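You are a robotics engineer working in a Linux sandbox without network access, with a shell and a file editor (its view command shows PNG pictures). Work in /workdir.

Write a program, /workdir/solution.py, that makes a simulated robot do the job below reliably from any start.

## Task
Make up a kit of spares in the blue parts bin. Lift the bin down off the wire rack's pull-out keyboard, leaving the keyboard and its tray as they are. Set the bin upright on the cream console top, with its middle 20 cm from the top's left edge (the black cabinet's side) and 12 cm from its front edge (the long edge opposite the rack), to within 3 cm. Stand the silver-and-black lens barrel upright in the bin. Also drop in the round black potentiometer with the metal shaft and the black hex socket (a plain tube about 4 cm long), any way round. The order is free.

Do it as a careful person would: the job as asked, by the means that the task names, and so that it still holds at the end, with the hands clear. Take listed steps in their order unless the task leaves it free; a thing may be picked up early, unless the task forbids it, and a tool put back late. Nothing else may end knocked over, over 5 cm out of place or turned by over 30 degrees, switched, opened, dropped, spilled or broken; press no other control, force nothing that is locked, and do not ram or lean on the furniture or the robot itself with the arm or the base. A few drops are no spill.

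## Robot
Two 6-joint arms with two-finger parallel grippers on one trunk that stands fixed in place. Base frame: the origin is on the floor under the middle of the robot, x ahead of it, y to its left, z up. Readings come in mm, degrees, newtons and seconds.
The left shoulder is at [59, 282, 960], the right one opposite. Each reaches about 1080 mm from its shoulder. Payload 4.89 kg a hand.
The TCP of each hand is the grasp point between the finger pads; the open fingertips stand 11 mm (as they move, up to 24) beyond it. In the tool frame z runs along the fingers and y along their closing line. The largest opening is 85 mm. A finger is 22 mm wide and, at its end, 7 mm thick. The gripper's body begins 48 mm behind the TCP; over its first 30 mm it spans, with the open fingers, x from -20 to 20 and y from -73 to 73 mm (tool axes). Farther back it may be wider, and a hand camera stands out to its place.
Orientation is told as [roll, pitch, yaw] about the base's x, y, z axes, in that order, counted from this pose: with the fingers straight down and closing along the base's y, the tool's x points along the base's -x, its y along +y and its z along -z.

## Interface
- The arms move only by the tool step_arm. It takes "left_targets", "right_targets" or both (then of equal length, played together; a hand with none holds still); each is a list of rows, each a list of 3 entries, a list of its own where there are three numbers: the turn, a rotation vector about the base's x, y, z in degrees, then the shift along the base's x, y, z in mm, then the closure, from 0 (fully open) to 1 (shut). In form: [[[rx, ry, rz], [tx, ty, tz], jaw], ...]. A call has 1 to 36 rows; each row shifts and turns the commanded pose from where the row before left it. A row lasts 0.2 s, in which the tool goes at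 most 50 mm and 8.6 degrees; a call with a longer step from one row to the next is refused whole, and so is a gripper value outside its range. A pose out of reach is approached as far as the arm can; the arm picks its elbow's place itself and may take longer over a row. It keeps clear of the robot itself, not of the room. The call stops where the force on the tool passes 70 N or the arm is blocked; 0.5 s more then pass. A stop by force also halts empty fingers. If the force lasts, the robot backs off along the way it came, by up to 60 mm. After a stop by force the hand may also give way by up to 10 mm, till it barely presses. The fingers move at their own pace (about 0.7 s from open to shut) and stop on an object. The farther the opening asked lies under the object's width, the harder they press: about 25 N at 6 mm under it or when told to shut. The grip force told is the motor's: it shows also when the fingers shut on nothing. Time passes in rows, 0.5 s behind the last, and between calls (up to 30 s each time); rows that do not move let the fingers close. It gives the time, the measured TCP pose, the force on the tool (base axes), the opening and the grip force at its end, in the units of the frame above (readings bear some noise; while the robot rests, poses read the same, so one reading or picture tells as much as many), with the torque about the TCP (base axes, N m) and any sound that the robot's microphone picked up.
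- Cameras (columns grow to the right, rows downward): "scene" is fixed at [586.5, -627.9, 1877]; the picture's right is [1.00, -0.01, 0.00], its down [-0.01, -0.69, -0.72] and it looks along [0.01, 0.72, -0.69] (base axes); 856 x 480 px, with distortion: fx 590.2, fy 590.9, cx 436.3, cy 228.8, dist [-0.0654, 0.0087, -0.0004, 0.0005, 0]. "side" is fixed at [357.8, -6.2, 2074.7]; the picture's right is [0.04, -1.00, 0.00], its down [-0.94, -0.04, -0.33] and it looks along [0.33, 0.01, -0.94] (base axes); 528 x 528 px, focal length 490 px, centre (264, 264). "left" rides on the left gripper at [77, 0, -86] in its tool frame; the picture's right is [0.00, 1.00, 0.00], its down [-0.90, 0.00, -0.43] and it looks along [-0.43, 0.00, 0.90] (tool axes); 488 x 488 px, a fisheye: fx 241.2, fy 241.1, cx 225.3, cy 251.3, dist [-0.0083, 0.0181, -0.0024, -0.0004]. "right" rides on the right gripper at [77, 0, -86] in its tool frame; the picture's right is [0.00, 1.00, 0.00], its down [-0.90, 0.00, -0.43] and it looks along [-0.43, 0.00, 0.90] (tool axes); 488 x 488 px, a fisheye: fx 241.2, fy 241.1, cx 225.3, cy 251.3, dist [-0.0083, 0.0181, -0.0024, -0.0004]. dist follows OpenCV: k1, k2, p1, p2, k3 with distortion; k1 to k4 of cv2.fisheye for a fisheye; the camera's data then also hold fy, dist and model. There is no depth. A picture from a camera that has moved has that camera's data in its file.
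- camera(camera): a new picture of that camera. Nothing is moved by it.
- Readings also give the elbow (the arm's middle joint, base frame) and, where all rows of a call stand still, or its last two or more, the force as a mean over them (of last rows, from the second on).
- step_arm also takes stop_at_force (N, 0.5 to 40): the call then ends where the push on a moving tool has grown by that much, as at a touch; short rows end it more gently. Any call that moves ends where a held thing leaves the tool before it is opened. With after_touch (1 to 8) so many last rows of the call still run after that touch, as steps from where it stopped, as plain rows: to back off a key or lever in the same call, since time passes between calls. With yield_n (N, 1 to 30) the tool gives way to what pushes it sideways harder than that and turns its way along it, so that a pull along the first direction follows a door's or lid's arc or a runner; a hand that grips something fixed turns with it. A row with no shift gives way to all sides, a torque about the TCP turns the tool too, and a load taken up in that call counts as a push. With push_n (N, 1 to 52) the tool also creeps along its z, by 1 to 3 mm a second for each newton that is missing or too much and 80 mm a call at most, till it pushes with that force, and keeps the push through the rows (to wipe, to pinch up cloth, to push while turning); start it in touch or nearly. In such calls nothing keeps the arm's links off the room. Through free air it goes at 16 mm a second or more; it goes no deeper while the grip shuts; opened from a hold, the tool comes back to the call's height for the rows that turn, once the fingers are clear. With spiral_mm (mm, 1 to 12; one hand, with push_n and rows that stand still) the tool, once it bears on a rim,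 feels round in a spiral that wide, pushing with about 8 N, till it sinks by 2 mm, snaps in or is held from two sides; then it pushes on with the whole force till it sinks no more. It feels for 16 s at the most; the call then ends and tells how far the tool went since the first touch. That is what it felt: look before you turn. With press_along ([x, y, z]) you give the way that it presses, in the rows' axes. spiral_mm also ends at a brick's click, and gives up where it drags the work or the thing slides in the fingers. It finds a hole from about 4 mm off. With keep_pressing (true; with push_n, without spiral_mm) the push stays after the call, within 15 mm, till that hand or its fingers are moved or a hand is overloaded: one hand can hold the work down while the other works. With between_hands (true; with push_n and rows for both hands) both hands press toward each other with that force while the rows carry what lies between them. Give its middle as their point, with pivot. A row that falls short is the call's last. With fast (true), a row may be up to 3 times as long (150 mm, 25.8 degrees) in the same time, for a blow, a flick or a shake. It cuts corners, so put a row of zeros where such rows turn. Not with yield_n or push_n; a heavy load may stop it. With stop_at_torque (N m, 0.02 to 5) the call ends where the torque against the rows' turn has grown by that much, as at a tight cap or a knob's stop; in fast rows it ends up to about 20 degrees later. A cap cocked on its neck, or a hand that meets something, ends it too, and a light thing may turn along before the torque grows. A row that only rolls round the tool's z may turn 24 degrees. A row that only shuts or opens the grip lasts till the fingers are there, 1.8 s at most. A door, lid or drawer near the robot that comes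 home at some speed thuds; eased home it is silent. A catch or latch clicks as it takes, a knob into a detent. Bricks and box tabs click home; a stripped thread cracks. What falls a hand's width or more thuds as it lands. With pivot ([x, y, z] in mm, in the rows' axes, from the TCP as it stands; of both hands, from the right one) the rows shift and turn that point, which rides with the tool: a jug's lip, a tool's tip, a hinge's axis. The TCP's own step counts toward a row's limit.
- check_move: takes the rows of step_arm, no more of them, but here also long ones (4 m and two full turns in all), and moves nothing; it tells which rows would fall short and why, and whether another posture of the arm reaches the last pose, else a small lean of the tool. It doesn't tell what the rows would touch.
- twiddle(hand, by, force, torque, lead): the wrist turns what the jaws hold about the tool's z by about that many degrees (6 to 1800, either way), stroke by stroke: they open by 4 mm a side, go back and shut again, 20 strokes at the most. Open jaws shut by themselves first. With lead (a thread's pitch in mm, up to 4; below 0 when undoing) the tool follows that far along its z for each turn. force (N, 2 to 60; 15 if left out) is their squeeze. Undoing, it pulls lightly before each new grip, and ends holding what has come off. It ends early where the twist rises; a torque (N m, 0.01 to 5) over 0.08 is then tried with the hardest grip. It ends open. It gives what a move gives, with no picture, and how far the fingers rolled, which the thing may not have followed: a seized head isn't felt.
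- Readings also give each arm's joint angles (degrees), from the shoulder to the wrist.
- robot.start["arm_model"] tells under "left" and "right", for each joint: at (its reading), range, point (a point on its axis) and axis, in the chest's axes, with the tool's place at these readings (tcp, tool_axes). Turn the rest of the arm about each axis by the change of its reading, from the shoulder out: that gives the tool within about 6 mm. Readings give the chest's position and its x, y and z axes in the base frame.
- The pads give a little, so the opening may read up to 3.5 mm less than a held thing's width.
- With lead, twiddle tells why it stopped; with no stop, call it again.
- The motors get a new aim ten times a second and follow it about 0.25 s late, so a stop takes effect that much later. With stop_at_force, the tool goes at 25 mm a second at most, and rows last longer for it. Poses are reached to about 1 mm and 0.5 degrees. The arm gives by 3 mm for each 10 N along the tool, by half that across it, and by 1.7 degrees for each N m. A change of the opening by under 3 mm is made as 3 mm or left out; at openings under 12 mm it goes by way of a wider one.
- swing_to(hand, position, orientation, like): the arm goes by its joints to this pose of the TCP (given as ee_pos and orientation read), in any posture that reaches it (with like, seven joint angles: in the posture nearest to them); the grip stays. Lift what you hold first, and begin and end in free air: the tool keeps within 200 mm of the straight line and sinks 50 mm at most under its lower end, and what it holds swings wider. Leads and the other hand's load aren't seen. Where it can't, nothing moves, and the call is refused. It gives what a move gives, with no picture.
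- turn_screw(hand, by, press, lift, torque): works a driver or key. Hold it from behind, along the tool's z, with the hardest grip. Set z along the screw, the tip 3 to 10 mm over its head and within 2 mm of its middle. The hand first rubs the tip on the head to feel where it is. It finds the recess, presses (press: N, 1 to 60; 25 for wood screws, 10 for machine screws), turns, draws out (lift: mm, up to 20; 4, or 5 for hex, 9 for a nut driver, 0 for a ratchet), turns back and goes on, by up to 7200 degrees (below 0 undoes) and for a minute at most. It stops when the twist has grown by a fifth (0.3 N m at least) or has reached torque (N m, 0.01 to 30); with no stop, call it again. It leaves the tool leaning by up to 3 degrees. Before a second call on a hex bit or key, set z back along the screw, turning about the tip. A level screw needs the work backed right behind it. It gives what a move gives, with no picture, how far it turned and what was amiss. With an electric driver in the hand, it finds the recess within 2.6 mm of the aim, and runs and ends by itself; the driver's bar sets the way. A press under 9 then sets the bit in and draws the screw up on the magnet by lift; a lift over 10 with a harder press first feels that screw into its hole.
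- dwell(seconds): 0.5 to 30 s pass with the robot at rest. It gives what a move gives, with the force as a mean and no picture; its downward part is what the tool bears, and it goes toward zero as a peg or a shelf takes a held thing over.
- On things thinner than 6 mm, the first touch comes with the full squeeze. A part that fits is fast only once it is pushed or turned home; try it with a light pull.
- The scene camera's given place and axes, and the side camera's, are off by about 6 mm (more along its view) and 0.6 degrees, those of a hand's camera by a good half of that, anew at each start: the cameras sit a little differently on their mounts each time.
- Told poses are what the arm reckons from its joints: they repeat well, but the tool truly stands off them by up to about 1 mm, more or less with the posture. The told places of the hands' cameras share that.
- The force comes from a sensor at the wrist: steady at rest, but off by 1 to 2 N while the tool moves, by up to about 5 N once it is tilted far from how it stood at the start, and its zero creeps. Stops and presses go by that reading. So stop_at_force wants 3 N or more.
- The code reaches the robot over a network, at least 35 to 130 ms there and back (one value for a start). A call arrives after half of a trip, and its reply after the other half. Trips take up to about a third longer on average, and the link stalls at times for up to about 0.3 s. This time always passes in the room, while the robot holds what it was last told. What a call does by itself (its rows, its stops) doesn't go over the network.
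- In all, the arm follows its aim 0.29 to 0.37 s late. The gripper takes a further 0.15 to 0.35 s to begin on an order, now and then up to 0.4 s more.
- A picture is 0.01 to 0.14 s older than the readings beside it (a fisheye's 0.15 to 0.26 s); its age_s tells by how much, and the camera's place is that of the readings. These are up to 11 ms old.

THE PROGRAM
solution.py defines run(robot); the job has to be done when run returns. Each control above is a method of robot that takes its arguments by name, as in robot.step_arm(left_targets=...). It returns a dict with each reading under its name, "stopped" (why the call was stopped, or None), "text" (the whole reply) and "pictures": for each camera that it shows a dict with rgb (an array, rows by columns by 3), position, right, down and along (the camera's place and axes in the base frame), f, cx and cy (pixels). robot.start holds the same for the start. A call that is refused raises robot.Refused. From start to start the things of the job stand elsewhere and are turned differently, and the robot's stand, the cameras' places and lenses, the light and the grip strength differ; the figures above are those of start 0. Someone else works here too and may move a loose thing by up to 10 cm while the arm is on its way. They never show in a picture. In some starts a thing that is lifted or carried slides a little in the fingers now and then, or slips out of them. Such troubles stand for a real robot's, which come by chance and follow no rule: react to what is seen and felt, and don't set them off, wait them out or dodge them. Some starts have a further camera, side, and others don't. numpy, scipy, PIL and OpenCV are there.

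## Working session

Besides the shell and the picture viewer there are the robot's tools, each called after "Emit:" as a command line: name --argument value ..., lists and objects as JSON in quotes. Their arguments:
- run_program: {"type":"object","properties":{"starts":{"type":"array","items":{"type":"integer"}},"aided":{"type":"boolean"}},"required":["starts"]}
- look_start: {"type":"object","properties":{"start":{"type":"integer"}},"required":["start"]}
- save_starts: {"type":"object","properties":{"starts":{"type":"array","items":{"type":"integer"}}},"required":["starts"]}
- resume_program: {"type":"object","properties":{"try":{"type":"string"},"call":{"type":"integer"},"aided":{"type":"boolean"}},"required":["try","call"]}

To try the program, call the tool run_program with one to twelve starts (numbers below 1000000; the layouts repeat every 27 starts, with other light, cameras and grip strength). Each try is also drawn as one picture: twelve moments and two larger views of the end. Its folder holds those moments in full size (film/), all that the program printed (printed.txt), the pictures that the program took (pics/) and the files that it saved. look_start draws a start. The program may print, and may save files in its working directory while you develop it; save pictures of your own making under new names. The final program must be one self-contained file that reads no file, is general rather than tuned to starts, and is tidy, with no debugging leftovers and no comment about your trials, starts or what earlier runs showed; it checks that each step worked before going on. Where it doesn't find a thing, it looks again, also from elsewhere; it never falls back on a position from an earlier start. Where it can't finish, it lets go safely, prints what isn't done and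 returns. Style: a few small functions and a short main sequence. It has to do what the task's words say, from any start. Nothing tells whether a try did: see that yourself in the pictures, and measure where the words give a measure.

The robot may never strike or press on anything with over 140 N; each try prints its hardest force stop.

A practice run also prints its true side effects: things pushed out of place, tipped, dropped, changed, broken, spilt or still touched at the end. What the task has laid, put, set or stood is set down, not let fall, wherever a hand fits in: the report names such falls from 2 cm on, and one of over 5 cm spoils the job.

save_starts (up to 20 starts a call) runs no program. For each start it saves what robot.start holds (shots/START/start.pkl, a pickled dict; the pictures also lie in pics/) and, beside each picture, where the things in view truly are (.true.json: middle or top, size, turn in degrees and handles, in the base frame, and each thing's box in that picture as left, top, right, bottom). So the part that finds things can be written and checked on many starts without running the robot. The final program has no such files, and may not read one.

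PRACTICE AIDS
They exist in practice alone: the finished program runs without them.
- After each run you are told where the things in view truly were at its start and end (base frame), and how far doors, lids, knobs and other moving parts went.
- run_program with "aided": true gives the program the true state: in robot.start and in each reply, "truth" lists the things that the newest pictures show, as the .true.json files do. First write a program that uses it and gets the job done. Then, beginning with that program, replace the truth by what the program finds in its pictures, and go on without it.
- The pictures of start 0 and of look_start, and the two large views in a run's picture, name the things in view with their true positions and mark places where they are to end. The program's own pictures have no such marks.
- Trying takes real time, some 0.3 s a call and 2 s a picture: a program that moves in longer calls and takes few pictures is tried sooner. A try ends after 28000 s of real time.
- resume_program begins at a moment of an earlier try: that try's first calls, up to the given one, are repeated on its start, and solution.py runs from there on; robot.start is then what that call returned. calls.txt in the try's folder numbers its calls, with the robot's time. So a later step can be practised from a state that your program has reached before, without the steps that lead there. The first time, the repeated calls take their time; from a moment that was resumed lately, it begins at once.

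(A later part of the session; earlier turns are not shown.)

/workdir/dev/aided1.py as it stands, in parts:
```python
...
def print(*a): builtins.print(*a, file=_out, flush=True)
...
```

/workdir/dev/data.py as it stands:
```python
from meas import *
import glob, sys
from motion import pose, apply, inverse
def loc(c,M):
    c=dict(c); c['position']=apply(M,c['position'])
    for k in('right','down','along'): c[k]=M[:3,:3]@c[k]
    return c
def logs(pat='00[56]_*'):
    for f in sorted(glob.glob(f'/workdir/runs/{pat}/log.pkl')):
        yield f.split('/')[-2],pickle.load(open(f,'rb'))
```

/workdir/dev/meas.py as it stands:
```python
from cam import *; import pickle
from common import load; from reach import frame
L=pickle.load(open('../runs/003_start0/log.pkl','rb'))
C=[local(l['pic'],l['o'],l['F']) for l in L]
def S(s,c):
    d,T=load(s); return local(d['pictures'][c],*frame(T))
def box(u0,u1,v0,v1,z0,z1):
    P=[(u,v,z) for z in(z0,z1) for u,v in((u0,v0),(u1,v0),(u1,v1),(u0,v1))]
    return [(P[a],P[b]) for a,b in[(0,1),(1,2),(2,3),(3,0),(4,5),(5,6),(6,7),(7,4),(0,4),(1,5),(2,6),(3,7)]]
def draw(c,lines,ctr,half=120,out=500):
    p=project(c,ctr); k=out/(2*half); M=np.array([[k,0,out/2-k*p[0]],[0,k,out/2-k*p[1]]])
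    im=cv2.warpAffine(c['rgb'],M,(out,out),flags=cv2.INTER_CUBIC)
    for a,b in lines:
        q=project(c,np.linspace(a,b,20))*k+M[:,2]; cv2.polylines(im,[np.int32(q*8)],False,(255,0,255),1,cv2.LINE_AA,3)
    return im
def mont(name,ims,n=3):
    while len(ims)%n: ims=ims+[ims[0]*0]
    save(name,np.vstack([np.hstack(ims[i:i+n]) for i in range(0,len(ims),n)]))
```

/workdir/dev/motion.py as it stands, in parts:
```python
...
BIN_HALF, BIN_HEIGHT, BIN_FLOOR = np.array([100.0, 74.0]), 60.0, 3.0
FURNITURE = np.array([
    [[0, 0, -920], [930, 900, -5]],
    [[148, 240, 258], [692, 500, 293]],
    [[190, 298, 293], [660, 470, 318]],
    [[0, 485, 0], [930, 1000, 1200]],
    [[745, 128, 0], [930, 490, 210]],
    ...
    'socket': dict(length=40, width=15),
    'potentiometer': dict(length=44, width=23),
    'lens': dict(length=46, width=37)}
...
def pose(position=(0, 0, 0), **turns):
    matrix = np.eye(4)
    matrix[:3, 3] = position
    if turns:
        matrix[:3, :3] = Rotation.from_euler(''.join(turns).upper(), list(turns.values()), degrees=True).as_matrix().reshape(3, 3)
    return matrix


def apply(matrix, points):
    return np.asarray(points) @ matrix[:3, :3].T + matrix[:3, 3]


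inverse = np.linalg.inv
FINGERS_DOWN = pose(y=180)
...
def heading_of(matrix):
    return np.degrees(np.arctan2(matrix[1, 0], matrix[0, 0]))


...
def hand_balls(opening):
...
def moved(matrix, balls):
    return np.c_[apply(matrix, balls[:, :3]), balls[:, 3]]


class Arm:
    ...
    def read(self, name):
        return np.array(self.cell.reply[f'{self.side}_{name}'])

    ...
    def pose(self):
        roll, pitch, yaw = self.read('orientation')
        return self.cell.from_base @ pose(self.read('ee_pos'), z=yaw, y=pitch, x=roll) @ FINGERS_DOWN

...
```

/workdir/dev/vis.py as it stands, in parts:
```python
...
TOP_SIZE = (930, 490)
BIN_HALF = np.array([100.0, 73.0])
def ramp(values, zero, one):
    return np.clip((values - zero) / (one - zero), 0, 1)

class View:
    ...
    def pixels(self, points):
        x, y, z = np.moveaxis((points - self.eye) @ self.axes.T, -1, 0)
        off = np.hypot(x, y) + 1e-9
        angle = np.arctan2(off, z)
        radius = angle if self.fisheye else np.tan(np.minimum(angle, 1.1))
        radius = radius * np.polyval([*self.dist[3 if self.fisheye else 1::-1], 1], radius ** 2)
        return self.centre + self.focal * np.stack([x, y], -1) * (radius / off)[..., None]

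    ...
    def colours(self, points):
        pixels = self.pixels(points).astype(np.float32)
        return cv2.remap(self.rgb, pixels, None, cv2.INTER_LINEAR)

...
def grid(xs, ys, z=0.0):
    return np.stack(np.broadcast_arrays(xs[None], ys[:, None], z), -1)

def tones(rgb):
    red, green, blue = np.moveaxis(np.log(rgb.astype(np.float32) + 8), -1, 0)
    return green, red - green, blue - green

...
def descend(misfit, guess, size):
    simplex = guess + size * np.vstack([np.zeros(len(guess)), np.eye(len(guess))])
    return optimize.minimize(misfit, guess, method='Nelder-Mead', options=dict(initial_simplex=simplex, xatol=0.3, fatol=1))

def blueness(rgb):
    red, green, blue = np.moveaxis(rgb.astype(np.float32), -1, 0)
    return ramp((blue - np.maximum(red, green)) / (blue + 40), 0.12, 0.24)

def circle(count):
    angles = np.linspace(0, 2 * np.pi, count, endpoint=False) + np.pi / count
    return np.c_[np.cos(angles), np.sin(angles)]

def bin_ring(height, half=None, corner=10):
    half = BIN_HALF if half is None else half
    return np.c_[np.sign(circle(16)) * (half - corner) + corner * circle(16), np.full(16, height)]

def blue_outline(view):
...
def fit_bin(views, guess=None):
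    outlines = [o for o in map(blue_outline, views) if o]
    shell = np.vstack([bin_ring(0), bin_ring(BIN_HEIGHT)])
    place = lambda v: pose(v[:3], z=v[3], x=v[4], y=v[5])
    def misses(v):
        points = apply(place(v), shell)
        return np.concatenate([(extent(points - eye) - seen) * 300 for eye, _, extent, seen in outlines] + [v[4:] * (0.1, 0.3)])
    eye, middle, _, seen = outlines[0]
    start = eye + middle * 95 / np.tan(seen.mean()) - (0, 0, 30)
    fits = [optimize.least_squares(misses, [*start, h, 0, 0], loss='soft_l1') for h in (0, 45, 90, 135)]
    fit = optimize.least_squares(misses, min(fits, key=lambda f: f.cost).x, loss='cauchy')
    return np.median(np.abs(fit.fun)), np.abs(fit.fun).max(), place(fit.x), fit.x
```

```bash
cd /workdir/dev; cat > parts.py <<'E'
from vis import *
from functools import cached_property
BLACK, METAL, MIRROR = (255, 0, 255), (0, 255, 255), (0, 0, 255)
SHAPES = {
    'socket': [(-20, 20, 7.5, BLACK)],
    'potentiometer': [(-22, 1, 11.5, BLACK), (1, 8, 4.5, METAL), (8, 22, 3, METAL)],
    'lens': [(-23, -3, 15.5, BLACK), (-3, 22, 18.5, MIRROR), (22, 23, 18, METAL)]}
TOP_GRID = grid(np.arange(930.), np.arange(490.))
RING = circle(12)

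class Plan(View):
    def __init__(self, picture, from_base, hand):
        super().__init__(picture, from_base)
        self.hand = hand
        rgb = cv2.GaussianBlur(self.colours(TOP_GRID), (0, 0), 1)
        shown = (np.linalg.norm(self.pixels(TOP_GRID) - self.centre, axis=2) < 262) & (rgb.max(2) > 0)
        shown = cv2.erode(shown.astype(np.uint8), np.ones((7, 7)))
        for *centre, radius in hand:
            if centre[2] < self.eye[2] - 2 * radius:
                self.paint(shown, centre + (radius + 4) * np.vstack([np.eye(3), -np.eye(3)]), 0)
        if self.eye[2] > 300:
            self.paint(shown, np.array(list(itertools.product(*FURNITURE[1].T))), 0)
        self.shown, self.blue = shown.astype(np.float32), blueness(rgb)
        value = rgb.max(2).astype(np.float32)
        bright = np.percentile(value[shown > 0], 85)
        share = value / np.maximum(cv2.morphologyEx(value, cv2.MORPH_CLOSE, np.ones((71, 71))), 0.5 * bright)
        self.dark = ramp(share, 0.62, 0.45) * (1 - self.blue)
        light, red, blue = tones(rgb)
        usual = tones(cv2.medianBlur(rgb, 91))
        self.odd = np.maximum(self.dark, ramp(np.abs(light - usual[0]) + 2 * np.hypot(red - usual[1], blue - usual[2]), 0.15, 0.4) * (1 - self.blue))
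        self.bare = (share > 0.72) & (np.hypot(red - 0.03, blue + 0.08) < 0.19) & (shown > 0)
        self.plan = rgb

    def ground(self, points):
        return self.eye[:2] + (points[..., :2] - self.eye[:2]) * self.eye[2] / np.maximum(self.eye[2] - points[..., 2:], 15)

    def paint(self, canvas, points, colour, corner=0):
        outline = cv2.convexHull(np.int32(16 * (self.ground(points) - corner)))
        return cv2.fillConvexPoly(canvas, outline, colour, cv2.LINE_AA, 4)

def cylinders(name, place, grow=0):
    return [apply(place, [(*point, end) for end in (low - grow, high + grow) for point in (radius + grow) * RING]) for low, high, radius, _ in SHAPES[name]]

def resting(name, spot, heading, tip, floor=0):
    radius = max(s[2] for s in SHAPES[name])
    return pose((*spot, floor + (radius if tip == 90 else SHAPES[name][-1][1])), z=heading, y=tip)

def in_bin(bin_place, point):
    return bin_place is not None and (np.abs(apply(inverse(bin_place), point)) < (*BIN_HALF, BIN_HEIGHT)).all()

def matcher(name, view, spot, bin_place):
    size = 100
    corner = np.clip(np.int32(view.ground(np.array([*spot, 18]))) - size // 2, 0, np.subtract(TOP_SIZE, size))
    window = np.s_[corner[1]:corner[1] + size, corner[0]:corner[0] + size]
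    dark, odd, shown = view.dark[window], view.odd[window], view.shown[window]
    if in_bin(bin_place, (*spot, 10)):
        shown = shown * view.paint(np.zeros((size, size), np.float32), apply(bin_place, bin_ring(BIN_HEIGHT, BIN_HALF - 3)), 1, corner)
    else:
        shown = shown * (1 - view.blue[window])
    gains = np.dstack([3 * dark - 1 - 0.5 * dark, 1.4 * odd - 0.7 + 0.5 * dark, -0.5 * dark]) * shown[..., None]
    clash = (0.6 * dark + 0.4 * odd) * shown
    stakes = shown[..., None] * np.float32([1, 0.7, 0])
    def match(place):
        canvas, shapes = np.zeros((size, size, 3), np.uint8), cylinders(name, place)
        for index in np.argsort([-np.linalg.norm(s.mean(0) - view.eye) for s in shapes]):
            view.paint(canvas, shapes[index], SHAPES[name][index][3], corner)
        fringe = cv2.dilate(canvas[..., 2], np.ones((9, 9))) - canvas[..., 2]
        canvas = canvas.astype(np.float32)
        return np.array([np.vdot(canvas, gains) - np.vdot(fringe.astype(np.float32), clash), np.vdot(canvas, stakes)]) / 255
    return match

def fit_part(name, tip, views, spot, bin_place):
    matchers = [matcher(name, view, spot, bin_place) for view in views]
    place = lambda v: resting(name, v[:2], 4 * v[2], tip, BIN_FLOOR * in_bin(bin_place, (*spot, 10)))
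    def misfit(v):
        gain, stake = sum(match(place(v)) for match in matchers)
        return -gain / (stake + 60)
    black = sum(SHAPES[name][0][:2]) / 2
    starts = [np.r_[spot - apply(pose(z=h, y=tip), (0, 0, black))[:2], h / 4] for h in (range(0, 360, 20) if tip == 90 else [0])]
    fit = descend(misfit, min(starts, key=misfit), 4)
    return -fit.fun, place(fit.x)

def dark_spots(views):
    spots = []
    for view in views:
        mask = cv2.morphologyEx(np.uint8(view.dark * view.shown > 0.5), cv2.MORPH_OPEN, np.ones((7, 7)))
        _, _, stats, middles = cv2.connectedComponentsWithStats(mask)
        for area, middle in zip(stats[:, 4], middles):
            spot = middle + (view.eye[:2] - middle) * 10 / view.eye[2]
            if 120 < area < 2000 and all(np.linalg.norm(spot - s) > 10 for s in spots):
                spots.append(spot)
    return spots
E
sed -i 's/3 \* dark - 1 - 0.5 \* dark/2.5 * dark - 1/' parts.py
sed -i 's/BIN_HALF = np.array(\[100.0, 73.0\])/BIN_HALF = np.array([99.5, 74.0])/; s/bin_ring(0), /bin_ring(4), /' vis.py
cat > t_parts.py <<'E'
from data import *; import time
from parts import *
np.set_printoptions(precision=1,suppress=True,linewidth=200)
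NAMES={'socket':'hex socket','potentiometer':'ten turn potentiometer','lens':'focus lens'}
def mk(l):
    st=l['state']; h=l['cam']; r,p,y=st[h+'_orientation']
    return Plan(l['pic'],l['from_base'],moved(l['from_base']@pose(st[h+'_ee_pos'],z=y,y=p,x=r)@FINGERS_DOWN,hand_balls(st[h+'_gripper_width'])))
def truebin(l):
    t=l['truth']['parts bin']; M=l['from_base']; return pose(apply(M,t['top'])-(0,0,4),z=t['yaw']+heading_of(M))
if __name__=='__main__':
  for n,L in logs(sys.argv[1]):
    for tag in sys.argv[2].split(','):
        g=[l for l in L if l['tag']==tag and l['cam']!='scene'][:1 if tag.endswith('pre') else 3]
        t0=time.time(); V=[mk(l) for l in g]; t1=time.time(); B=truebin(g[0]); sp=dark_spots(V)
        tr={k:apply(g[0]['from_base'],g[0]['truth'][v]['centre']) for k,v in NAMES.items()}
        print(n,tag,len(sp))
        for s in sp:
            R=sorted([(*fit_part(k,tip,V,s,B),k,tip) for k,tip in(('socket',90),('potentiometer',90),('lens',0),('lens',90),('potentiometer',0))],key=lambda r:-r[0])
            near=[k for k in tr if np.linalg.norm(tr[k][:2]-s)<22]
            if R[0][0]>0.1 or near:
                ax=R[0][1][:3,2]; yaw=g[0]['truth'][NAMES[R[0][2]]]['yaw']+heading_of(g[0]['from_base'])
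                print('   ',s.round(),near,*[f'{r[2][:3]}{r[3]}:{r[0]:.2f}' for r in R[:3]],*([R[0][1][:3,3]-tr[near[0]],round((np.degrees(np.arctan2(ax[1],ax[0]))-yaw+90)%180-90)] if near else []))
        print('    t',round(t1-t0,1),round(time.time()-t1,1))
E
python3 t_parts.py '006_start[45]' survey,socket,lens,final
```

```text
006_start4 survey 24
    [513. 117.] [] len0:0.33 pot90:-0.26 pot0:-0.27
    [500. 153.] [] len0:0.15 pot90:0.08 pot0:0.02
    [233. 219.] ['lens'] len0:0.73 soc90:-0.06 pot90:-0.20 [-0.3  3.1  0. ] -46
    [580. 266.] ['potentiometer'] pot90:0.33 len0:0.24 pot0:0.19 [-2.7 -0.8  0.5] -5
    [705. 382.] [] len90:0.54 soc90:0.28 pot90:0.15
    [783. 412.] [] len0:0.11 pot90:0.07 pot0:-0.01
    [455. 310.] [] len90:0.65 len0:-0.08 pot90:-0.24
    [477. 161.] [] len0:0.65 pot90:0.10 soc90:-0.17
    [510. 214.] [] len0:0.65 soc90:0.55 len90:0.09
    [243. 225.] ['lens'] len0:0.71 soc90:-0.06 pot90:-0.19 [-0.2  2.8  0. ] -46
    [539. 236.] ['socket'] len90:0.23 len0:0.04 soc90:-0.17 [17.9 -9.6 11.5] 10
    [191. 267.] [] len90:0.35 pot90:-0.41 soc90:-0.50
    [466. 305.] [] len90:0.67 len0:-0.12 pot90:-0.27
    [591. 343.] [] len90:0.74 pot0:0.23 pot90:-0.54
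    [333. 352.] [] len90:0.55 len0:-0.19 pot90:-0.65
    [288. 391.] [] len0:0.13 len90:0.05 soc90:-0.18
    t 0.5 5.5
006_start4 socket 22
    [496. 149.] [] len0:0.37 pot90:0.16 soc90:0.15
    [492. 207.] [] len0:0.69 len90:0.42 pot0:0.11
    [540. 235.] ['socket'] soc90:0.51 pot90:0.14 len0:-0.10 [0.9 2.4 0.5] -1
    [660. 247.] [] len90:0.73 pot90:-0.39 pot0:-0.49
    [586. 270.] ['potentiometer'] pot90:0.46 pot0:0.22 len90:0.14 [0.6 1.7 0.5] -2
    [748. 306.] [] soc90:0.15 pot90:0.00 len90:-0.00
    [337. 359.] [] len90:0.21 pot0:0.00 len0:-0.23
    [290. 396.] [] len90:0.15 soc90:0.11 pot90:0.00
    [736. 429.] [] len90:0.60 pot0:-0.33 soc90:-0.33
    [218. 428.] [] len90:0.13 soc90:0.08 len0:-0.03
    [454. 212.] [] len0:0.68 pot90:0.00 pot0:0.00
    [245. 230.] ['lens'] len90:0.76 len0:0.67 soc90:0.60 [ 1.3 -5.  -4.5] -61
    [153. 267.] [] len90:0.40 pot90:0.36 soc90:0.28
    [346. 372.] [] len90:0.25 pot0:0.00 len0:-0.27
    [505. 198.] [] len0:0.57 len90:0.54 pot0:0.30
    [593. 345.] [] len90:0.53 pot90:-0.61 len0:-0.77
    [765. 381.] [] len0:0.52 len90:0.17 soc90:-0.14
    [837. 442.] [] len90:0.15 pot90:-0.46 pot0:-0.50
    [260. 450.] [] len0:0.15 pot90:0.15 len90:0.11
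    t 0.4 5.5
006_start4 lens 10
    [251. 145.] ['socket'] soc90:-0.06 pot90:-0.27 pot0:-0.35 [ 0.1  3.5 -0.5] -5
    [475. 170.] [] soc90:0.51 pot90:0.43 pot0:0.42
    [459. 313.] [] len90:0.75 soc90:-0.06 pot90:-0.09
    [224. 447.] [] len90:0.23 soc90:0.14 pot90:0.08
    [607. 462.] [] pot90:0.40 pot0:0.38 soc90:0.34
    [585. 202.] [] len90:0.72 soc90:-0.04 pot0:-0.13
    [578. 357.] [] len90:0.33 pot90:-0.57 pot0:-0.66
    t 0.4 2.5
006_start4 final 8
    [468. 162.] [] pot0:0.61 pot90:0.60 len90:0.58
    [455. 316.] [] len90:0.74 pot0:-0.39 pot90:-0.43
    [600. 458.] [] len90:0.80 pot90:0.65 soc90:0.36
    [164. 115.] ['lens'] len0:0.71 pot0:-0.41 soc90:-0.55 [ 0.5  0.6 -1. ] 74
    [249. 143.] ['socket'] soc90:-0.21 pot90:-0.38 len90:-0.43 [-2.   0.6 -0.5] 0
    [284. 393.] [] len90:0.27 soc90:-0.10 pot90:-0.11
    t 0.3 1.3
006_start5 survey 26
    [514. 121.] [] len0:0.42 soc90:0.06 pot90:-0.15
    [494. 157.] [] pot90:0.39 pot0:0.32 len0:0.25
    [582. 272.] ['potentiometer'] pot90:0.13 len90:0.08 pot0:-0.02 [-0.1  2.9  0.5] -4
    [190. 275.] ['lens'] len0:0.63 soc90:0.17 pot90:0.04 [-4.2  2.9  0. ] 60
    [710. 402.] [] soc90:0.46 len90:0.32 pot90:0.27
    [223. 458.] [] soc90:0.12 pot0:0.11 pot90:0.08
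    [471. 163.] [] pot90:0.39 len0:0.32 soc90:0.20
    [594. 359.] [] len90:0.40 pot90:-0.36 soc90:-0.41
    [281. 401.] [] len90:0.18 len0:-0.16 soc90:-0.37
    [265. 443.] [] soc90:0.12 len90:0.12 len0:0.11
    [504. 151.] [] pot90:0.39 pot0:0.32 len0:0.23
    [506. 213.] [] soc90:0.63 len0:0.61 len90:0.24
    [578. 261.] ['potentiometer'] len90:0.10 pot90:-0.01 pot0:-0.01 [-4.8  2.1  7.5] 30
    [466. 312.] [] len90:0.64 len0:-0.27 pot90:-0.45
    [136. 333.] [] len90:0.31 pot90:-0.51 len0:-0.52
    [751. 333.] [] len0:0.65 len90:0.56 pot90:-0.59
    [700. 462.] [] len90:0.56 pot90:0.44 soc90:0.11
    t 0.4 6.3
006_start5 socket 32
    [490. 146.] [] len0:0.33 pot0:0.12 pot90:0.11
    [481. 206.] [] len0:0.61 pot0:0.09 pot90:0.07
    [535. 232.] ['socket'] soc90:0.66 pot90:0.10 pot0:-0.08 [-2.5 -0.1  0.5] 0
    [656. 246.] [] pot90:0.15 pot0:-0.07 soc90:-0.13
    [581. 267.] ['potentiometer'] pot90:0.48 pot0:0.18 len0:0.05 [-1.5 -0.5  0.5] 0
    [625. 273.] [] len90:0.66 len0:0.12 pot0:-0.58
    [214. 282.] ['lens'] len0:0.73 pot90:0.45 soc90:0.38 [-1.2 -1.9  0. ] 60
    [466. 315.] [] len90:0.72 len0:0.68 pot90:-0.08
    [590. 345.] [] len90:0.11 pot90:-0.47 len0:-0.57
    [336. 359.] [] len90:0.17 pot90:-0.37 soc90:-0.44
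    [202. 415.] [] len90:0.18 soc90:-0.01 pot90:-0.09
    [231. 424.] [] len90:0.29 soc90:0.02 pot90:-0.05
    [536. 117.] [] len0:0.36 pot0:0.21 pot90:0.19
    [446. 203.] [] len0:0.60 pot0:0.16 soc90:0.00
    [346. 254.] [] len90:0.15 len0:-0.48 pot90:-0.50
    [201. 279.] ['lens'] len0:0.73 pot90:0.44 soc90:0.40 [-1.2 -2.   0. ] 60
    [ 96. 331.] [] soc90:0.20 len90:0.16 pot90:0.15
    [191. 441.] [] len90:0.24 soc90:0.05 pot90:-0.01
    [503. 137.] [] len0:0.36 pot90:0.17 len90:0.13
    [472. 165.] [] len0:0.46 pot90:0.24 soc90:0.22
    [509. 186.] [] len0:0.48 pot90:0.03 pot0:-0.02
    [748. 436.] [] len90:0.23 pot90:-0.09 pot0:-0.10
    t 0.4 7.7
006_start5 lens 12
    [258. 145.] ['socket'] soc90:0.21 pot90:-0.15 pot0:-0.19 [ 2.3 -1.7 -0.5] -1
    [194. 273.] ['lens'] len0:0.69 soc90:0.15 pot90:-0.03 [-0.6  0.   0. ] 60
    [461. 323.] [] len90:0.67 pot90:-0.28 pot0:-0.32
    [140. 335.] [] len90:0.39 len0:-0.41 pot90:-0.48
    [598. 355.] [] len90:0.63 pot90:-0.20 soc90:-0.22
    t 0.4 2.7
006_start5 final 11
    [242.  90.] ['potentiometer'] pot0:0.21 pot90:0.15 len90:-0.10 [-1.2 -9.5  9. ] -88
    [159. 110.] ['lens'] len0:0.81 pot0:-0.35 soc90:-0.46 [-1.2 -1.2 -1. ] -45
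    [259. 146.] ['socket'] soc90:0.20 pot90:-0.13 len90:-0.18 [ 1.6  0.4 -0.5] -1
    [483. 162.] [] pot90:0.40 soc90:0.39 pot0:0.39
    [465. 317.] [] len90:0.74 pot90:-0.12 soc90:-0.18
    [597. 359.] [] len90:0.75 pot90:-0.31 soc90:-0.37
    [229. 433.] [] soc90:0.52 pot0:0.50 len90:-0.03
    [248. 451.] [] len0:0.51 soc90:0.49 pot0:0.47
    t 0.3 1.6
```

```bash
cd /workdir/dev; cat > t_maps.py <<'E'
from t_parts import *
ims=[]
for n,L in logs(sys.argv[1]):
    for tag in sys.argv[2].split(','):
        v=mk([l for l in L if l['tag']==tag][0]); w=np.s_[::-1,60:760]
        m=np.dstack([v.dark,v.odd,v.bare*.6])*255*(0.3+0.7*v.shown[...,None])
        ims+=[cv2.resize(x,None,fx=.8,fy=.8) for x in(v.plan[w],np.uint8(m)[w])]
mont('m0.jpg',ims,2 if len(ims)<8 else 4)
E
python3 t_maps.py '006_start4' socket,final
```

```text
(no output)
```

View /workdir/v/m0.jpg

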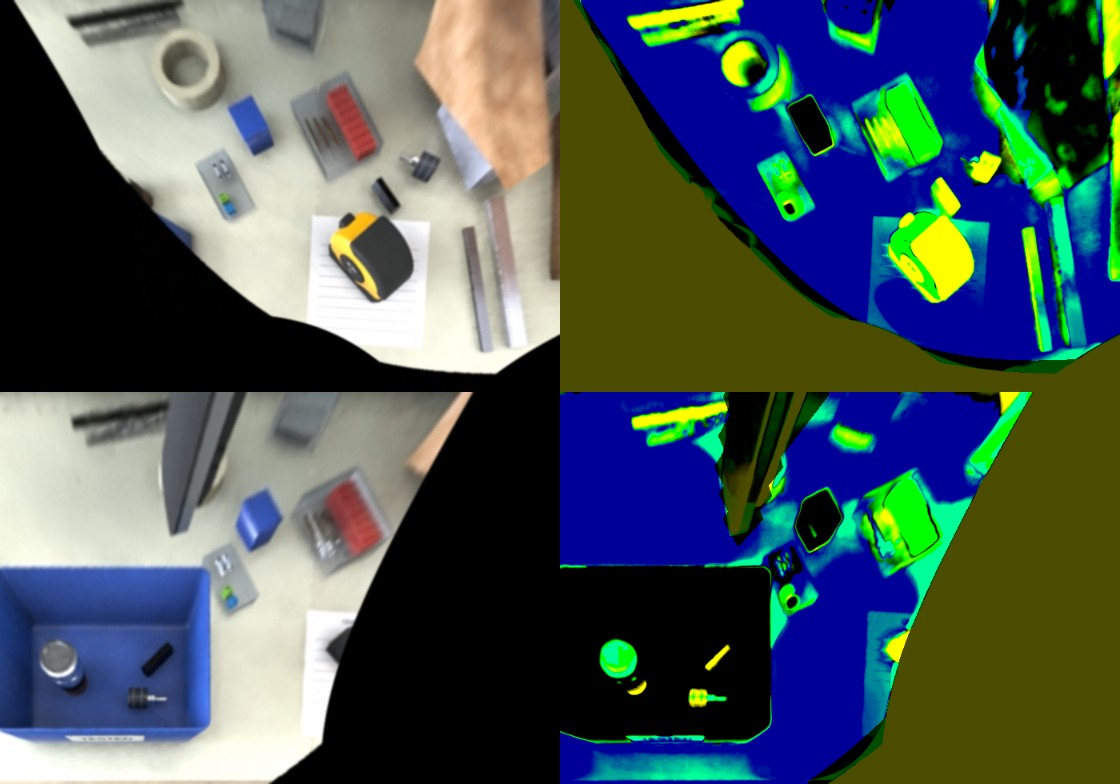

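```bash
cd /workdir/dev; python3 - <<'E'
s=open('parts.py').read()
a=s.index("        self.shown, self.blue ="); b=s.index("        self.plan = rgb")
s=s[:a]+'''        red, green, blue = np.moveaxis(rgb.astype(np.float32), -1, 0)
        value = rgb.max(2).astype(np.float32)
        ground = np.maximum(cv2.morphologyEx(value, cv2.MORPH_CLOSE, np.ones((71, 71))), 0.45 * np.percentile(value[shown > 0], 85))
        self.shown = shown.astype(np.float32)
        self.blue = ramp((blue - np.maximum(red, green)) / ground, 0.17, 0.3)
        self.gaudy = ramp((np.maximum(red, green) - blue) / ground, 0.26, 0.38)
        self.grey = ramp(value / ground, 0.8, 0.62)
        self.black = ramp(value / ground, 0.58, 0.42) * (1 - self.blue) * (1 - self.gaudy)
        self.glint = ramp(cv2.blur(cv2.morphologyEx(value, cv2.MORPH_GRADIENT, np.ones((3, 3))), (3, 3)) / ground, 0.04, 0.12)
        self.bare = (self.grey + self.gaudy + self.blue < 0.5) & (ground > ground.min()) & (shown > 0)
'''+s[b:]
a=s.index("    dark, odd, shown = view"); b=s.index("    def match(place)")
s=s[:a]+'''    shown, black, grey, blue, gaudy, glint = (m[window] for m in (view.shown, view.black, view.grey, view.blue, view.gaudy, view.glint))
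    if in_bin(bin_place, (*spot, 10)):
        shown = shown * view.paint(np.zeros((size, size), np.float32), apply(bin_place, bin_ring(BIN_HEIGHT, BIN_HALF - 3)), 1, corner)
        metal = other = 1 - blue
    else:
        shown = shown * (1 - blue)
        metal, other = np.maximum(grey, glint), np.maximum(0.6 * grey + 0.4 * black, gaudy)
    metal = metal * (1 - gaudy) * (1 - 0.4 * black)
    mirror = -black - gaudy
    gains = np.dstack([2 * black - 1 - mirror, 1.4 * metal - 0.7 - mirror, mirror]) * shown[..., None]
    clash = other * shown
    stakes = (0.75 * shown[..., None] + 0.25) * np.float32([1, 0.7, 0])
'''+s[b:]
s=s.replace("fringe = cv2.dilate(canvas[..., 2], np.ones((9, 9))) - canvas[..., 2]","fringe = cv2.dilate(canvas[..., 2], np.ones((13, 13))) - cv2.dilate(canvas[..., 2], np.ones((3, 3)))")
s=s.replace("view.dark * view.shown","view.black * view.shown").replace("(stake + 60)","(stake + 1)")
open('parts.py','w').write(s)
s=open('t_parts.py').read()
a=s.index("if __name__")
s=s[:a]+'''def near(l,p): return np.linalg.norm(apply(l['from_base'],l['pic']['position'])-p)
if __name__=='__main__':
  for n,L in logs(sys.argv[1]):
    for tag in sys.argv[2].split(','):
        g=[l for l in L if l['tag']==tag and l['cam']!='scene'][:1 if tag.endswith('pre') else 3]
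        if tag=='survey': g=g[1:]
        t0=time.time(); V=[mk(l) for l in g]; t1=time.time(); B=truebin(g[0]); sp=dark_spots(V)
        tr={k:apply(g[0]['from_base'],g[0]['truth'][v]['centre']) for k,v in NAMES.items()}
        out=[]
        for k,tip in(('socket',90),('potentiometer',90),('lens',0),('lens',90)):
            R=sorted([fit_part(k,tip,V,s,B) for s in sp+[tr[k][:2]+3]],key=lambda r:-r[0])
            ok=[r for r in R if np.linalg.norm(r[1][:2,3]-tr[k][:2])<(14 if tip==90 and k=='lens' else 8)]; bad=[r for r in R if np.linalg.norm(r[1][:2,3]-tr[k][:2])>25]
            o=f'{k[:3]}{tip} '
            if ok:
                ax=ok[0][1][:3,2]; yaw=g[0]['truth'][NAMES[k]]['yaw']+heading_of(g[0]['from_base'])
                o+=f'{ok[0][0]:.2f} e{np.linalg.norm(ok[0][1][:2,3]-tr[k][:2]):.0f}'+(f'/{(np.degrees(np.arctan2(ax[1],ax[0]))-yaw+90)%180-90:.0f}' if k!='lens' else '')
            if bad: o+=f' F{bad[0][0]:.2f}@{bad[0][1][0,3]:.0f},{bad[0][1][1,3]:.0f}'
            out.append(o.ljust(34))
        print(n[4:],tag[:9].ljust(9),*out)
'''
open('t_parts.py','w').write(s)
E
sed -i 's/np.dstack(\[v.dark,v.odd,v.bare\*.6\])/np.dstack([v.black,np.maximum(v.grey,v.glint)*(1-v.gaudy),v.bare*.6])/' t_maps.py
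(python3 t_parts.py '006_start[45]' survey,socket,socketpre,potentiometerpre,lens,final > /tmp/a.txt & python3 t_parts.py '006_start[13]*' survey,socket,socketpre,potentiometerpre,lens,final > /tmp/b.txt; wait); cat /tmp/a.txt /tmp/b.txt
```

```text
start4 survey    soc90 -0.38 e7/27 F0.56@190,-3     pot90 0.27 e3/-5 F0.25@200,-3      len0 0.57 e3 F0.24@288,298         len90 -0.34 e6 F0.23@293,387      
start4 socket    soc90 0.46 e2/-0 F0.31@238,224     pot90 0.41 e1/-2 F0.31@245,219     len0 0.38 e2 F0.26@679,310         len90  F0.26@270,205              
start4 socketpre soc90 0.58 e1/-1 F0.58@247,229     pot90 0.40 e2/3 F0.75@250,219      len0 0.45 e5 F0.74@31,478          len90 0.17 e7 F0.69@36,469        
start4 potentiom soc90 0.00 e4/-45 F0.06@390,322    pot90 0.40 e1/-2 F0.25@915,435     len0 0.00 e4 F0.40@459,394         len90  F0.83@842,358              
start4 lens      soc90 0.67 e4/-0 F0.27@486,177     pot90  F0.22@482,178               len0 0.56 e1 F0.01@624,494         len90 -0.30 e2 F0.12@232,452      
start4 final     soc90 0.70 e1/-0 F0.27@486,174     pot90 0.14 e2/3 F0.33@481,154      len0 0.67 e2 F0.35@485,167         len90 -0.64 e10 F0.31@480,151     
start5 survey    soc90 0.13 e2/-1 F0.22@193,276     pot90 0.14 e1/0 F0.46@550,184      len0 0.72 e3 F0.05@585,275         len90 -0.21 e12 F0.34@195,334     
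start5 socket    soc90 0.66 e2/-0 F0.30@202,280     pot90 0.42 e2/2 F0.39@196,271      len0 0.62 e3 F0.02@94,334          len90 0.11 e8 F0.25@271,386       
start5 socketpre soc90 0.66 e2/1 F0.65@201,278      pot90 0.57 e3/3 F0.68@205,283      len0  F0.47@642,480                len90 0.17 e6 F0.50@628,465       
start5 potentiom soc90 0.00 e4/-46 F0.45@433,109    pot90 0.55 e3/-0 F0.53@392,301     len0  F0.65@139,331                len90 0.52 e14 F0.45@434,102      
start5 lens      soc90 0.47 e1/-1 F0.14@195,275     pot90  F0.08@263,147               len0 0.74 e0 F0.00@423,431         len90 -0.42 e5 F0.31@200,335      
start5 final     soc90 0.70 e1/-1 F0.34@487,157     pot90 0.34 e2/-0 F0.21@489,156     len0 0.83 e2 F0.28@269,476         len90 -0.61 e6 F0.51@128,171      
start10 survey    soc90 0.32 e6/-0 F0.38@3,447       pot90 0.02 e5/1 F0.08@9,370        len0 0.16 e2 F0.00@352,280         len90 -0.58 e2 F0.42@8,476        
start10 socket    soc90 0.57 e2/-1 F0.43@11,464      pot90 0.41 e3/-2 F0.24@16,476      len0 0.25 e2 F0.15@0,457           len90 -0.08 e12 F0.40@20,479      
start10 socketpre soc90 0.63 e2/-0 F0.29@356,98      pot90 0.53 e4/1 F0.49@360,471      len0 0.60 e1 F0.29@643,482         len90 0.14 e7 F0.46@381,466       
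start10 potentiom soc90 0.00 e4/-45 F0.53@925,425    pot90 0.44 e2/-4 F0.52@929,426     len0 0.00 e4 F0.35@921,438         len90  F0.45@791,465              
start10 lens      soc90 0.69 e2/-2 F0.31@68,232      pot90 0.34 e2/5 F0.28@63,232       len0 0.25 e1 F0.40@257,352         len90 -0.79 e7 F0.46@216,443      
start10 final     soc90 0.67 e1/-0 F0.22@479,158     pot90 0.23 e2/1 F0.07@245,140      len0 0.61 e1 F0.34@140,64          len90 -0.59 e7 F0.40@612,479      
start3 survey    soc90 0.06 e2/6 F0.53@165,-3       pot90 0.18 e1/-4 F0.21@178,-3      len0 0.75 e4 F0.63@431,241         len90 -0.45 e6 F0.40@247,332      
start3 socket    soc90 0.57 e1/-1 F0.30@239,276     pot90 0.45 e1/-1 F0.35@238,272     len0 0.67 e3 F0.00@676,153         len90 0.07 e3 F0.16@256,432       
start3 socketpre soc90 0.65 e1/-0 F0.63@333,481     pot90 0.50 e2/1 F0.57@649,481      len0 0.89 e2 F0.54@645,479         len90 0.18 e12 F0.55@632,470      
start3 potentiom soc90 0.00 e4/-44 F0.61@369,487    pot90 0.51 e3/1 F0.48@395,303      len0  F0.64@180,329                len90  F0.77@365,180              
start3 lens      soc90 0.61 e3/-0 F0.40@493,177     pot90 -0.11 e7/21 F0.28@495,179    len0 0.70 e4 F0.14@516,180         len90  F0.44@251,335              
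start3 final     soc90 0.63 e1/0 F0.17@481,159      pot90  F0.07@480,172               len0 0.69 e1 F0.44@142,66          len90 -0.64 e9 F0.22@249,457      
```

```bash
cd /workdir; ls; ls dev runs; cat dev/motion.py
```

```text
dev
pics
runs
shots
solution.py
start0
v
dev:
aided1.py
base.py
cam.py
common.py
data.py
kin.py
meas.py
motion.py
parts.py
reach.py
t_bin.py
t_maps.py
t_parts.py
t_top.py
vis.py

runs:
003_start0
004_start0
005_start0
006_start10
006_start3
006_start4
006_start5
import itertools
import cv2
import numpy as np
from scipy import ndimage, optimize
from scipy.spatial.transform import Rotation

TOP_HEIGHT = 920.0
BIN_GOAL = np.array([200.0, 120.0])
BIN_HALF, BIN_HEIGHT, BIN_FLOOR = np.array([100.0, 74.0]), 60.0, 3.0
FURNITURE = np.array([
    [[0, 0, -920], [930, 900, -5]],
    [[148, 240, 258], [692, 500, 293]],
    [[190, 298, 293], [660, 470, 318]],
    [[0, 485, 0], [930, 1000, 1200]],
    [[745, 128, 0], [930, 490, 210]],
    [[925, -150, -920], [1500, 500, 1500]],
    [[-1000, 500, -920], [0, 1000, 1200]]], float)
PARTS = {
    'socket': dict(length=40, width=15),
    'potentiometer': dict(length=44, width=23),
    'lens': dict(length=46, width=37)}


class Trouble(Exception):
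    pass


def pose(position=(0, 0, 0), **turns):
    matrix = np.eye(4)
    matrix[:3, 3] = position
    if turns:
        matrix[:3, :3] = Rotation.from_euler(''.join(turns).upper(), list(turns.values()), degrees=True).as_matrix().reshape(3, 3)
    return matrix


def apply(matrix, points):
    return np.asarray(points) @ matrix[:3, :3].T + matrix[:3, 3]


inverse = np.linalg.inv
FINGERS_DOWN = pose(y=180)


def hand_pose(position, heading, lean, roll=0):
    return pose(position, z=heading, y=-lean, x=roll) @ FINGERS_DOWN


def heading_of(matrix):
    return np.degrees(np.arctan2(matrix[1, 0], matrix[0, 0]))


def difference(start, goal):
    return Rotation.from_matrix(goal[:3, :3] @ start[:3, :3].T).as_rotvec(degrees=True), goal[:3, 3] - start[:3, 3]


def between(start, goal, step):
    turn, shift = difference(start, goal)
    count = int(max(np.linalg.norm(shift), 6 * np.linalg.norm(turn)) / step) + 1
    shares = np.linspace(0, 1, count + 1)[1:, None]
    poses = np.tile(start, (count, 1, 1))
    poses[:, :3, :3] = Rotation.from_rotvec(shares * turn, degrees=True).as_matrix() @ start[:3, :3]
    poses[:, :3, 3] += shares * shift
    return poses


def fingertip(opening):
    return min(24.0, np.sqrt(57 ** 2 - (opening / 2 - 5) ** 2) - 32)


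def hand_balls(opening):
    tip, half = fingertip(opening), opening / 2
    finger = [(x, half + 3.5, tip - back, 4) for x in (-7, 0, 7) for back in (4, 11, 18)]
    finger += [(x, half + out, tip - back, r) for x in (-5, 5) for out, back, r in ((7, 28, 7), (8, 38, 8), (15, 50, 13))]
    finger += [(0, half / 2 + 36, tip / 2 - 60, 17), (0, 55, -72, 19)]
    body = [(0, 0, -back, r) for back, r in ((85, 38), (115, 42), (145, 42), (175, 42), (205, 45), (235, 45), (262, 45))]
    body += [(-38, 0, -70, 20), (-38, 0, -100, 20), (55, 0, -108, 12), (84, 0, -97, 20)]
    return np.vstack([finger, np.multiply(finger, (1, -1, 1, 1)), body])


def moved(matrix, balls):
    return np.c_[apply(matrix, balls[:, :3]), balls[:, 3]]


class Arm:
    def __init__(self, cell, side):
        self.cell, self.side, self.opening, self.load = cell, side, 85.0, np.zeros((0, 4))
        start, real = cell.robot.start, [0, 1, 3, 4, 5, 6]
        model = start['arm_model'][side]
        self.chest = pose(start['chest position'])
        self.zero, self.limits, self.points, self.axes = (np.array(model[k], float)[real] for k in ('at', 'range', 'point', 'axis'))
        self.limits += (8, -8)
        self.limits[2], self.limits[4] = (14, 150), (20, 160)
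        self.tool = pose(model['tcp'])
        self.tool[:3, :3] = Rotation.from_matrix(np.transpose(model['tool_axes'])).as_matrix()

    def read(self, name):
        return np.array(self.cell.reply[f'{self.side}_{name}'])

    @property
    def pose(self):
        roll, pitch, yaw = self.read('orientation')
        return self.cell.from_base @ pose(self.read('ee_pos'), z=yaw, y=pitch, x=roll) @ FINGERS_DOWN

    @property
    def joints(self):
        return np.delete(self.read('joint angles'), 2)

    def forward(self, joints):
        link, points, axes = self.cell.from_base @ self.chest, [], []
        turns = Rotation.from_rotvec(self.axes * (joints - self.zero)[:, None], degrees=True).as_matrix()
        for turn, point, axis in zip(turns, self.points, self.axes):
            points.append(apply(link, point))
            axes.append(link[:3, :3] @ axis)
            step = pose(point - turn @ point)
            step[:3, :3] = turn
            link = link @ step
        return link @ self.tool, np.array(points), np.array(axes)

    def solve(self, goal, joints):
        for _ in range(25):
            tool, points, axes = self.forward(joints)
            turn, shift = difference(tool, goal)
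            error = np.r_[shift, 300 * np.radians(turn)]
            if np.abs(error).max() < 1:
                return joints, points
            jacobian = np.c_[np.cross(axes, tool[:3, 3] - points), 300 * axes].T
            change = np.degrees(np.linalg.solve(jacobian.T @ jacobian + 50 * np.eye(6), jacobian.T @ error))
            joints = np.clip(joints + change / max(1, np.abs(change).max() / 30), *self.limits.T)
        return None, None

    def reaches(self, poses, joints=None):
        if joints is None:
            joints = np.array([0, 10, 80, 90, 90, 0.0])
        for goal in poses:
            joints, points = self.solve(goal, joints)
            if joints is None:
                return False
            line = np.vstack([np.linspace(points[i], points[i + 1], 8) for i in (1, 2, 3)])
            if self.cell.clearance(np.c_[line, np.full(len(line), 60)]) < 10:
                return False
        return True

    def route(self, goal):
        start, balls = self.pose, np.vstack([hand_balls(self.opening), self.load])
        room = lambda p: self.cell.clearance(moved(p, balls))
        ends = [(p[:3, 3], room(p)) for p in (start, goal)]
        need = lambda p: min(25, *(r - 3 + np.linalg.norm(p[:3, 3] - e) / 8 for e, r in ends))
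        free = lambda a, b: all(room(p) >= need(p) for p in between(a, b, 15))
        asides = sorted(itertools.product((0, -90, 90), (0, -50, -120, -250), (0, 50, 120, 220)), key=np.linalg.norm)
        leaves, arrives = ([pose(a) @ end for a in asides if free(end, pose(a) @ end)] for end in (start, goal))
        length = lambda pair: np.linalg.norm(np.diff([p[:3, 3] for p in (start, *pair, goal)], axis=0), axis=1).sum()
        tries = 0
        for leave, arrive in sorted(itertools.product(leaves, arrives), key=length):
            halfway = hand_pose((leave[:3, 3] + arrive[:3, 3]) / 2, self.heading(arrive[:3, 3]), 20)
            for inner in ([leave, arrive], [leave, halfway, arrive]):
                if all(free(a, b) for a, b in zip(inner, inner[1:])):
                    corners = [start, *inner, goal]
                    if self.reaches(np.vstack([between(a, b, 40) for a, b in zip(corners, corners[1:])]), self.joints):
                        return corners[1:]
                    tries += 1
            if tries > 60:
                break
        return None

    def heading(self, point):
        x, y, _ = point - apply(self.cell.from_base @ self.chest, self.points[0])
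        return np.degrees(np.arctan2(y, x))

    def send(self, rows, **options):
        self.cell.reply = self.cell.robot.step_arm(**{f'{self.side}_targets': rows}, **options)
        return self.cell.reply['stopped']

    def move(self, goal, step=40, **options):
        to_base = inverse(self.cell.from_base)
        turn, shift = difference(to_base @ self.pose, to_base @ goal)
        length = max(np.linalg.norm(shift), 6 * np.linalg.norm(turn))
        count = int(length / step) + 1
        rows = [[(turn / count).tolist(), (shift / count).tolist(), 1 - self.opening / 85]] * count
        for first in range(0, count if length > 2 else 0, 36):
            if self.send(rows[first:first + 36], **options):
                return self.cell.reply['stopped']

    def grip(self, opening):
        self.opening = opening
        self.send([[[0, 0, 0], [0, 0, 0], 1 - opening / 85]])
        return float(self.read('gripper_width'))

    def travel(self, goals):
        for goal in goals:
            corners = self.reaches([goal]) and self.route(goal)
            if corners:
                for corner in corners:
                    stopped = self.move(corner, 25 if len(self.load) else 40)
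                    if stopped or np.linalg.norm(difference(self.pose, corner)[1]) > 10:
                        raise Trouble(f'the {self.side} arm stopped short: {stopped}')
                return goal
        raise Trouble(f'no clear way for the {self.side} arm')
```

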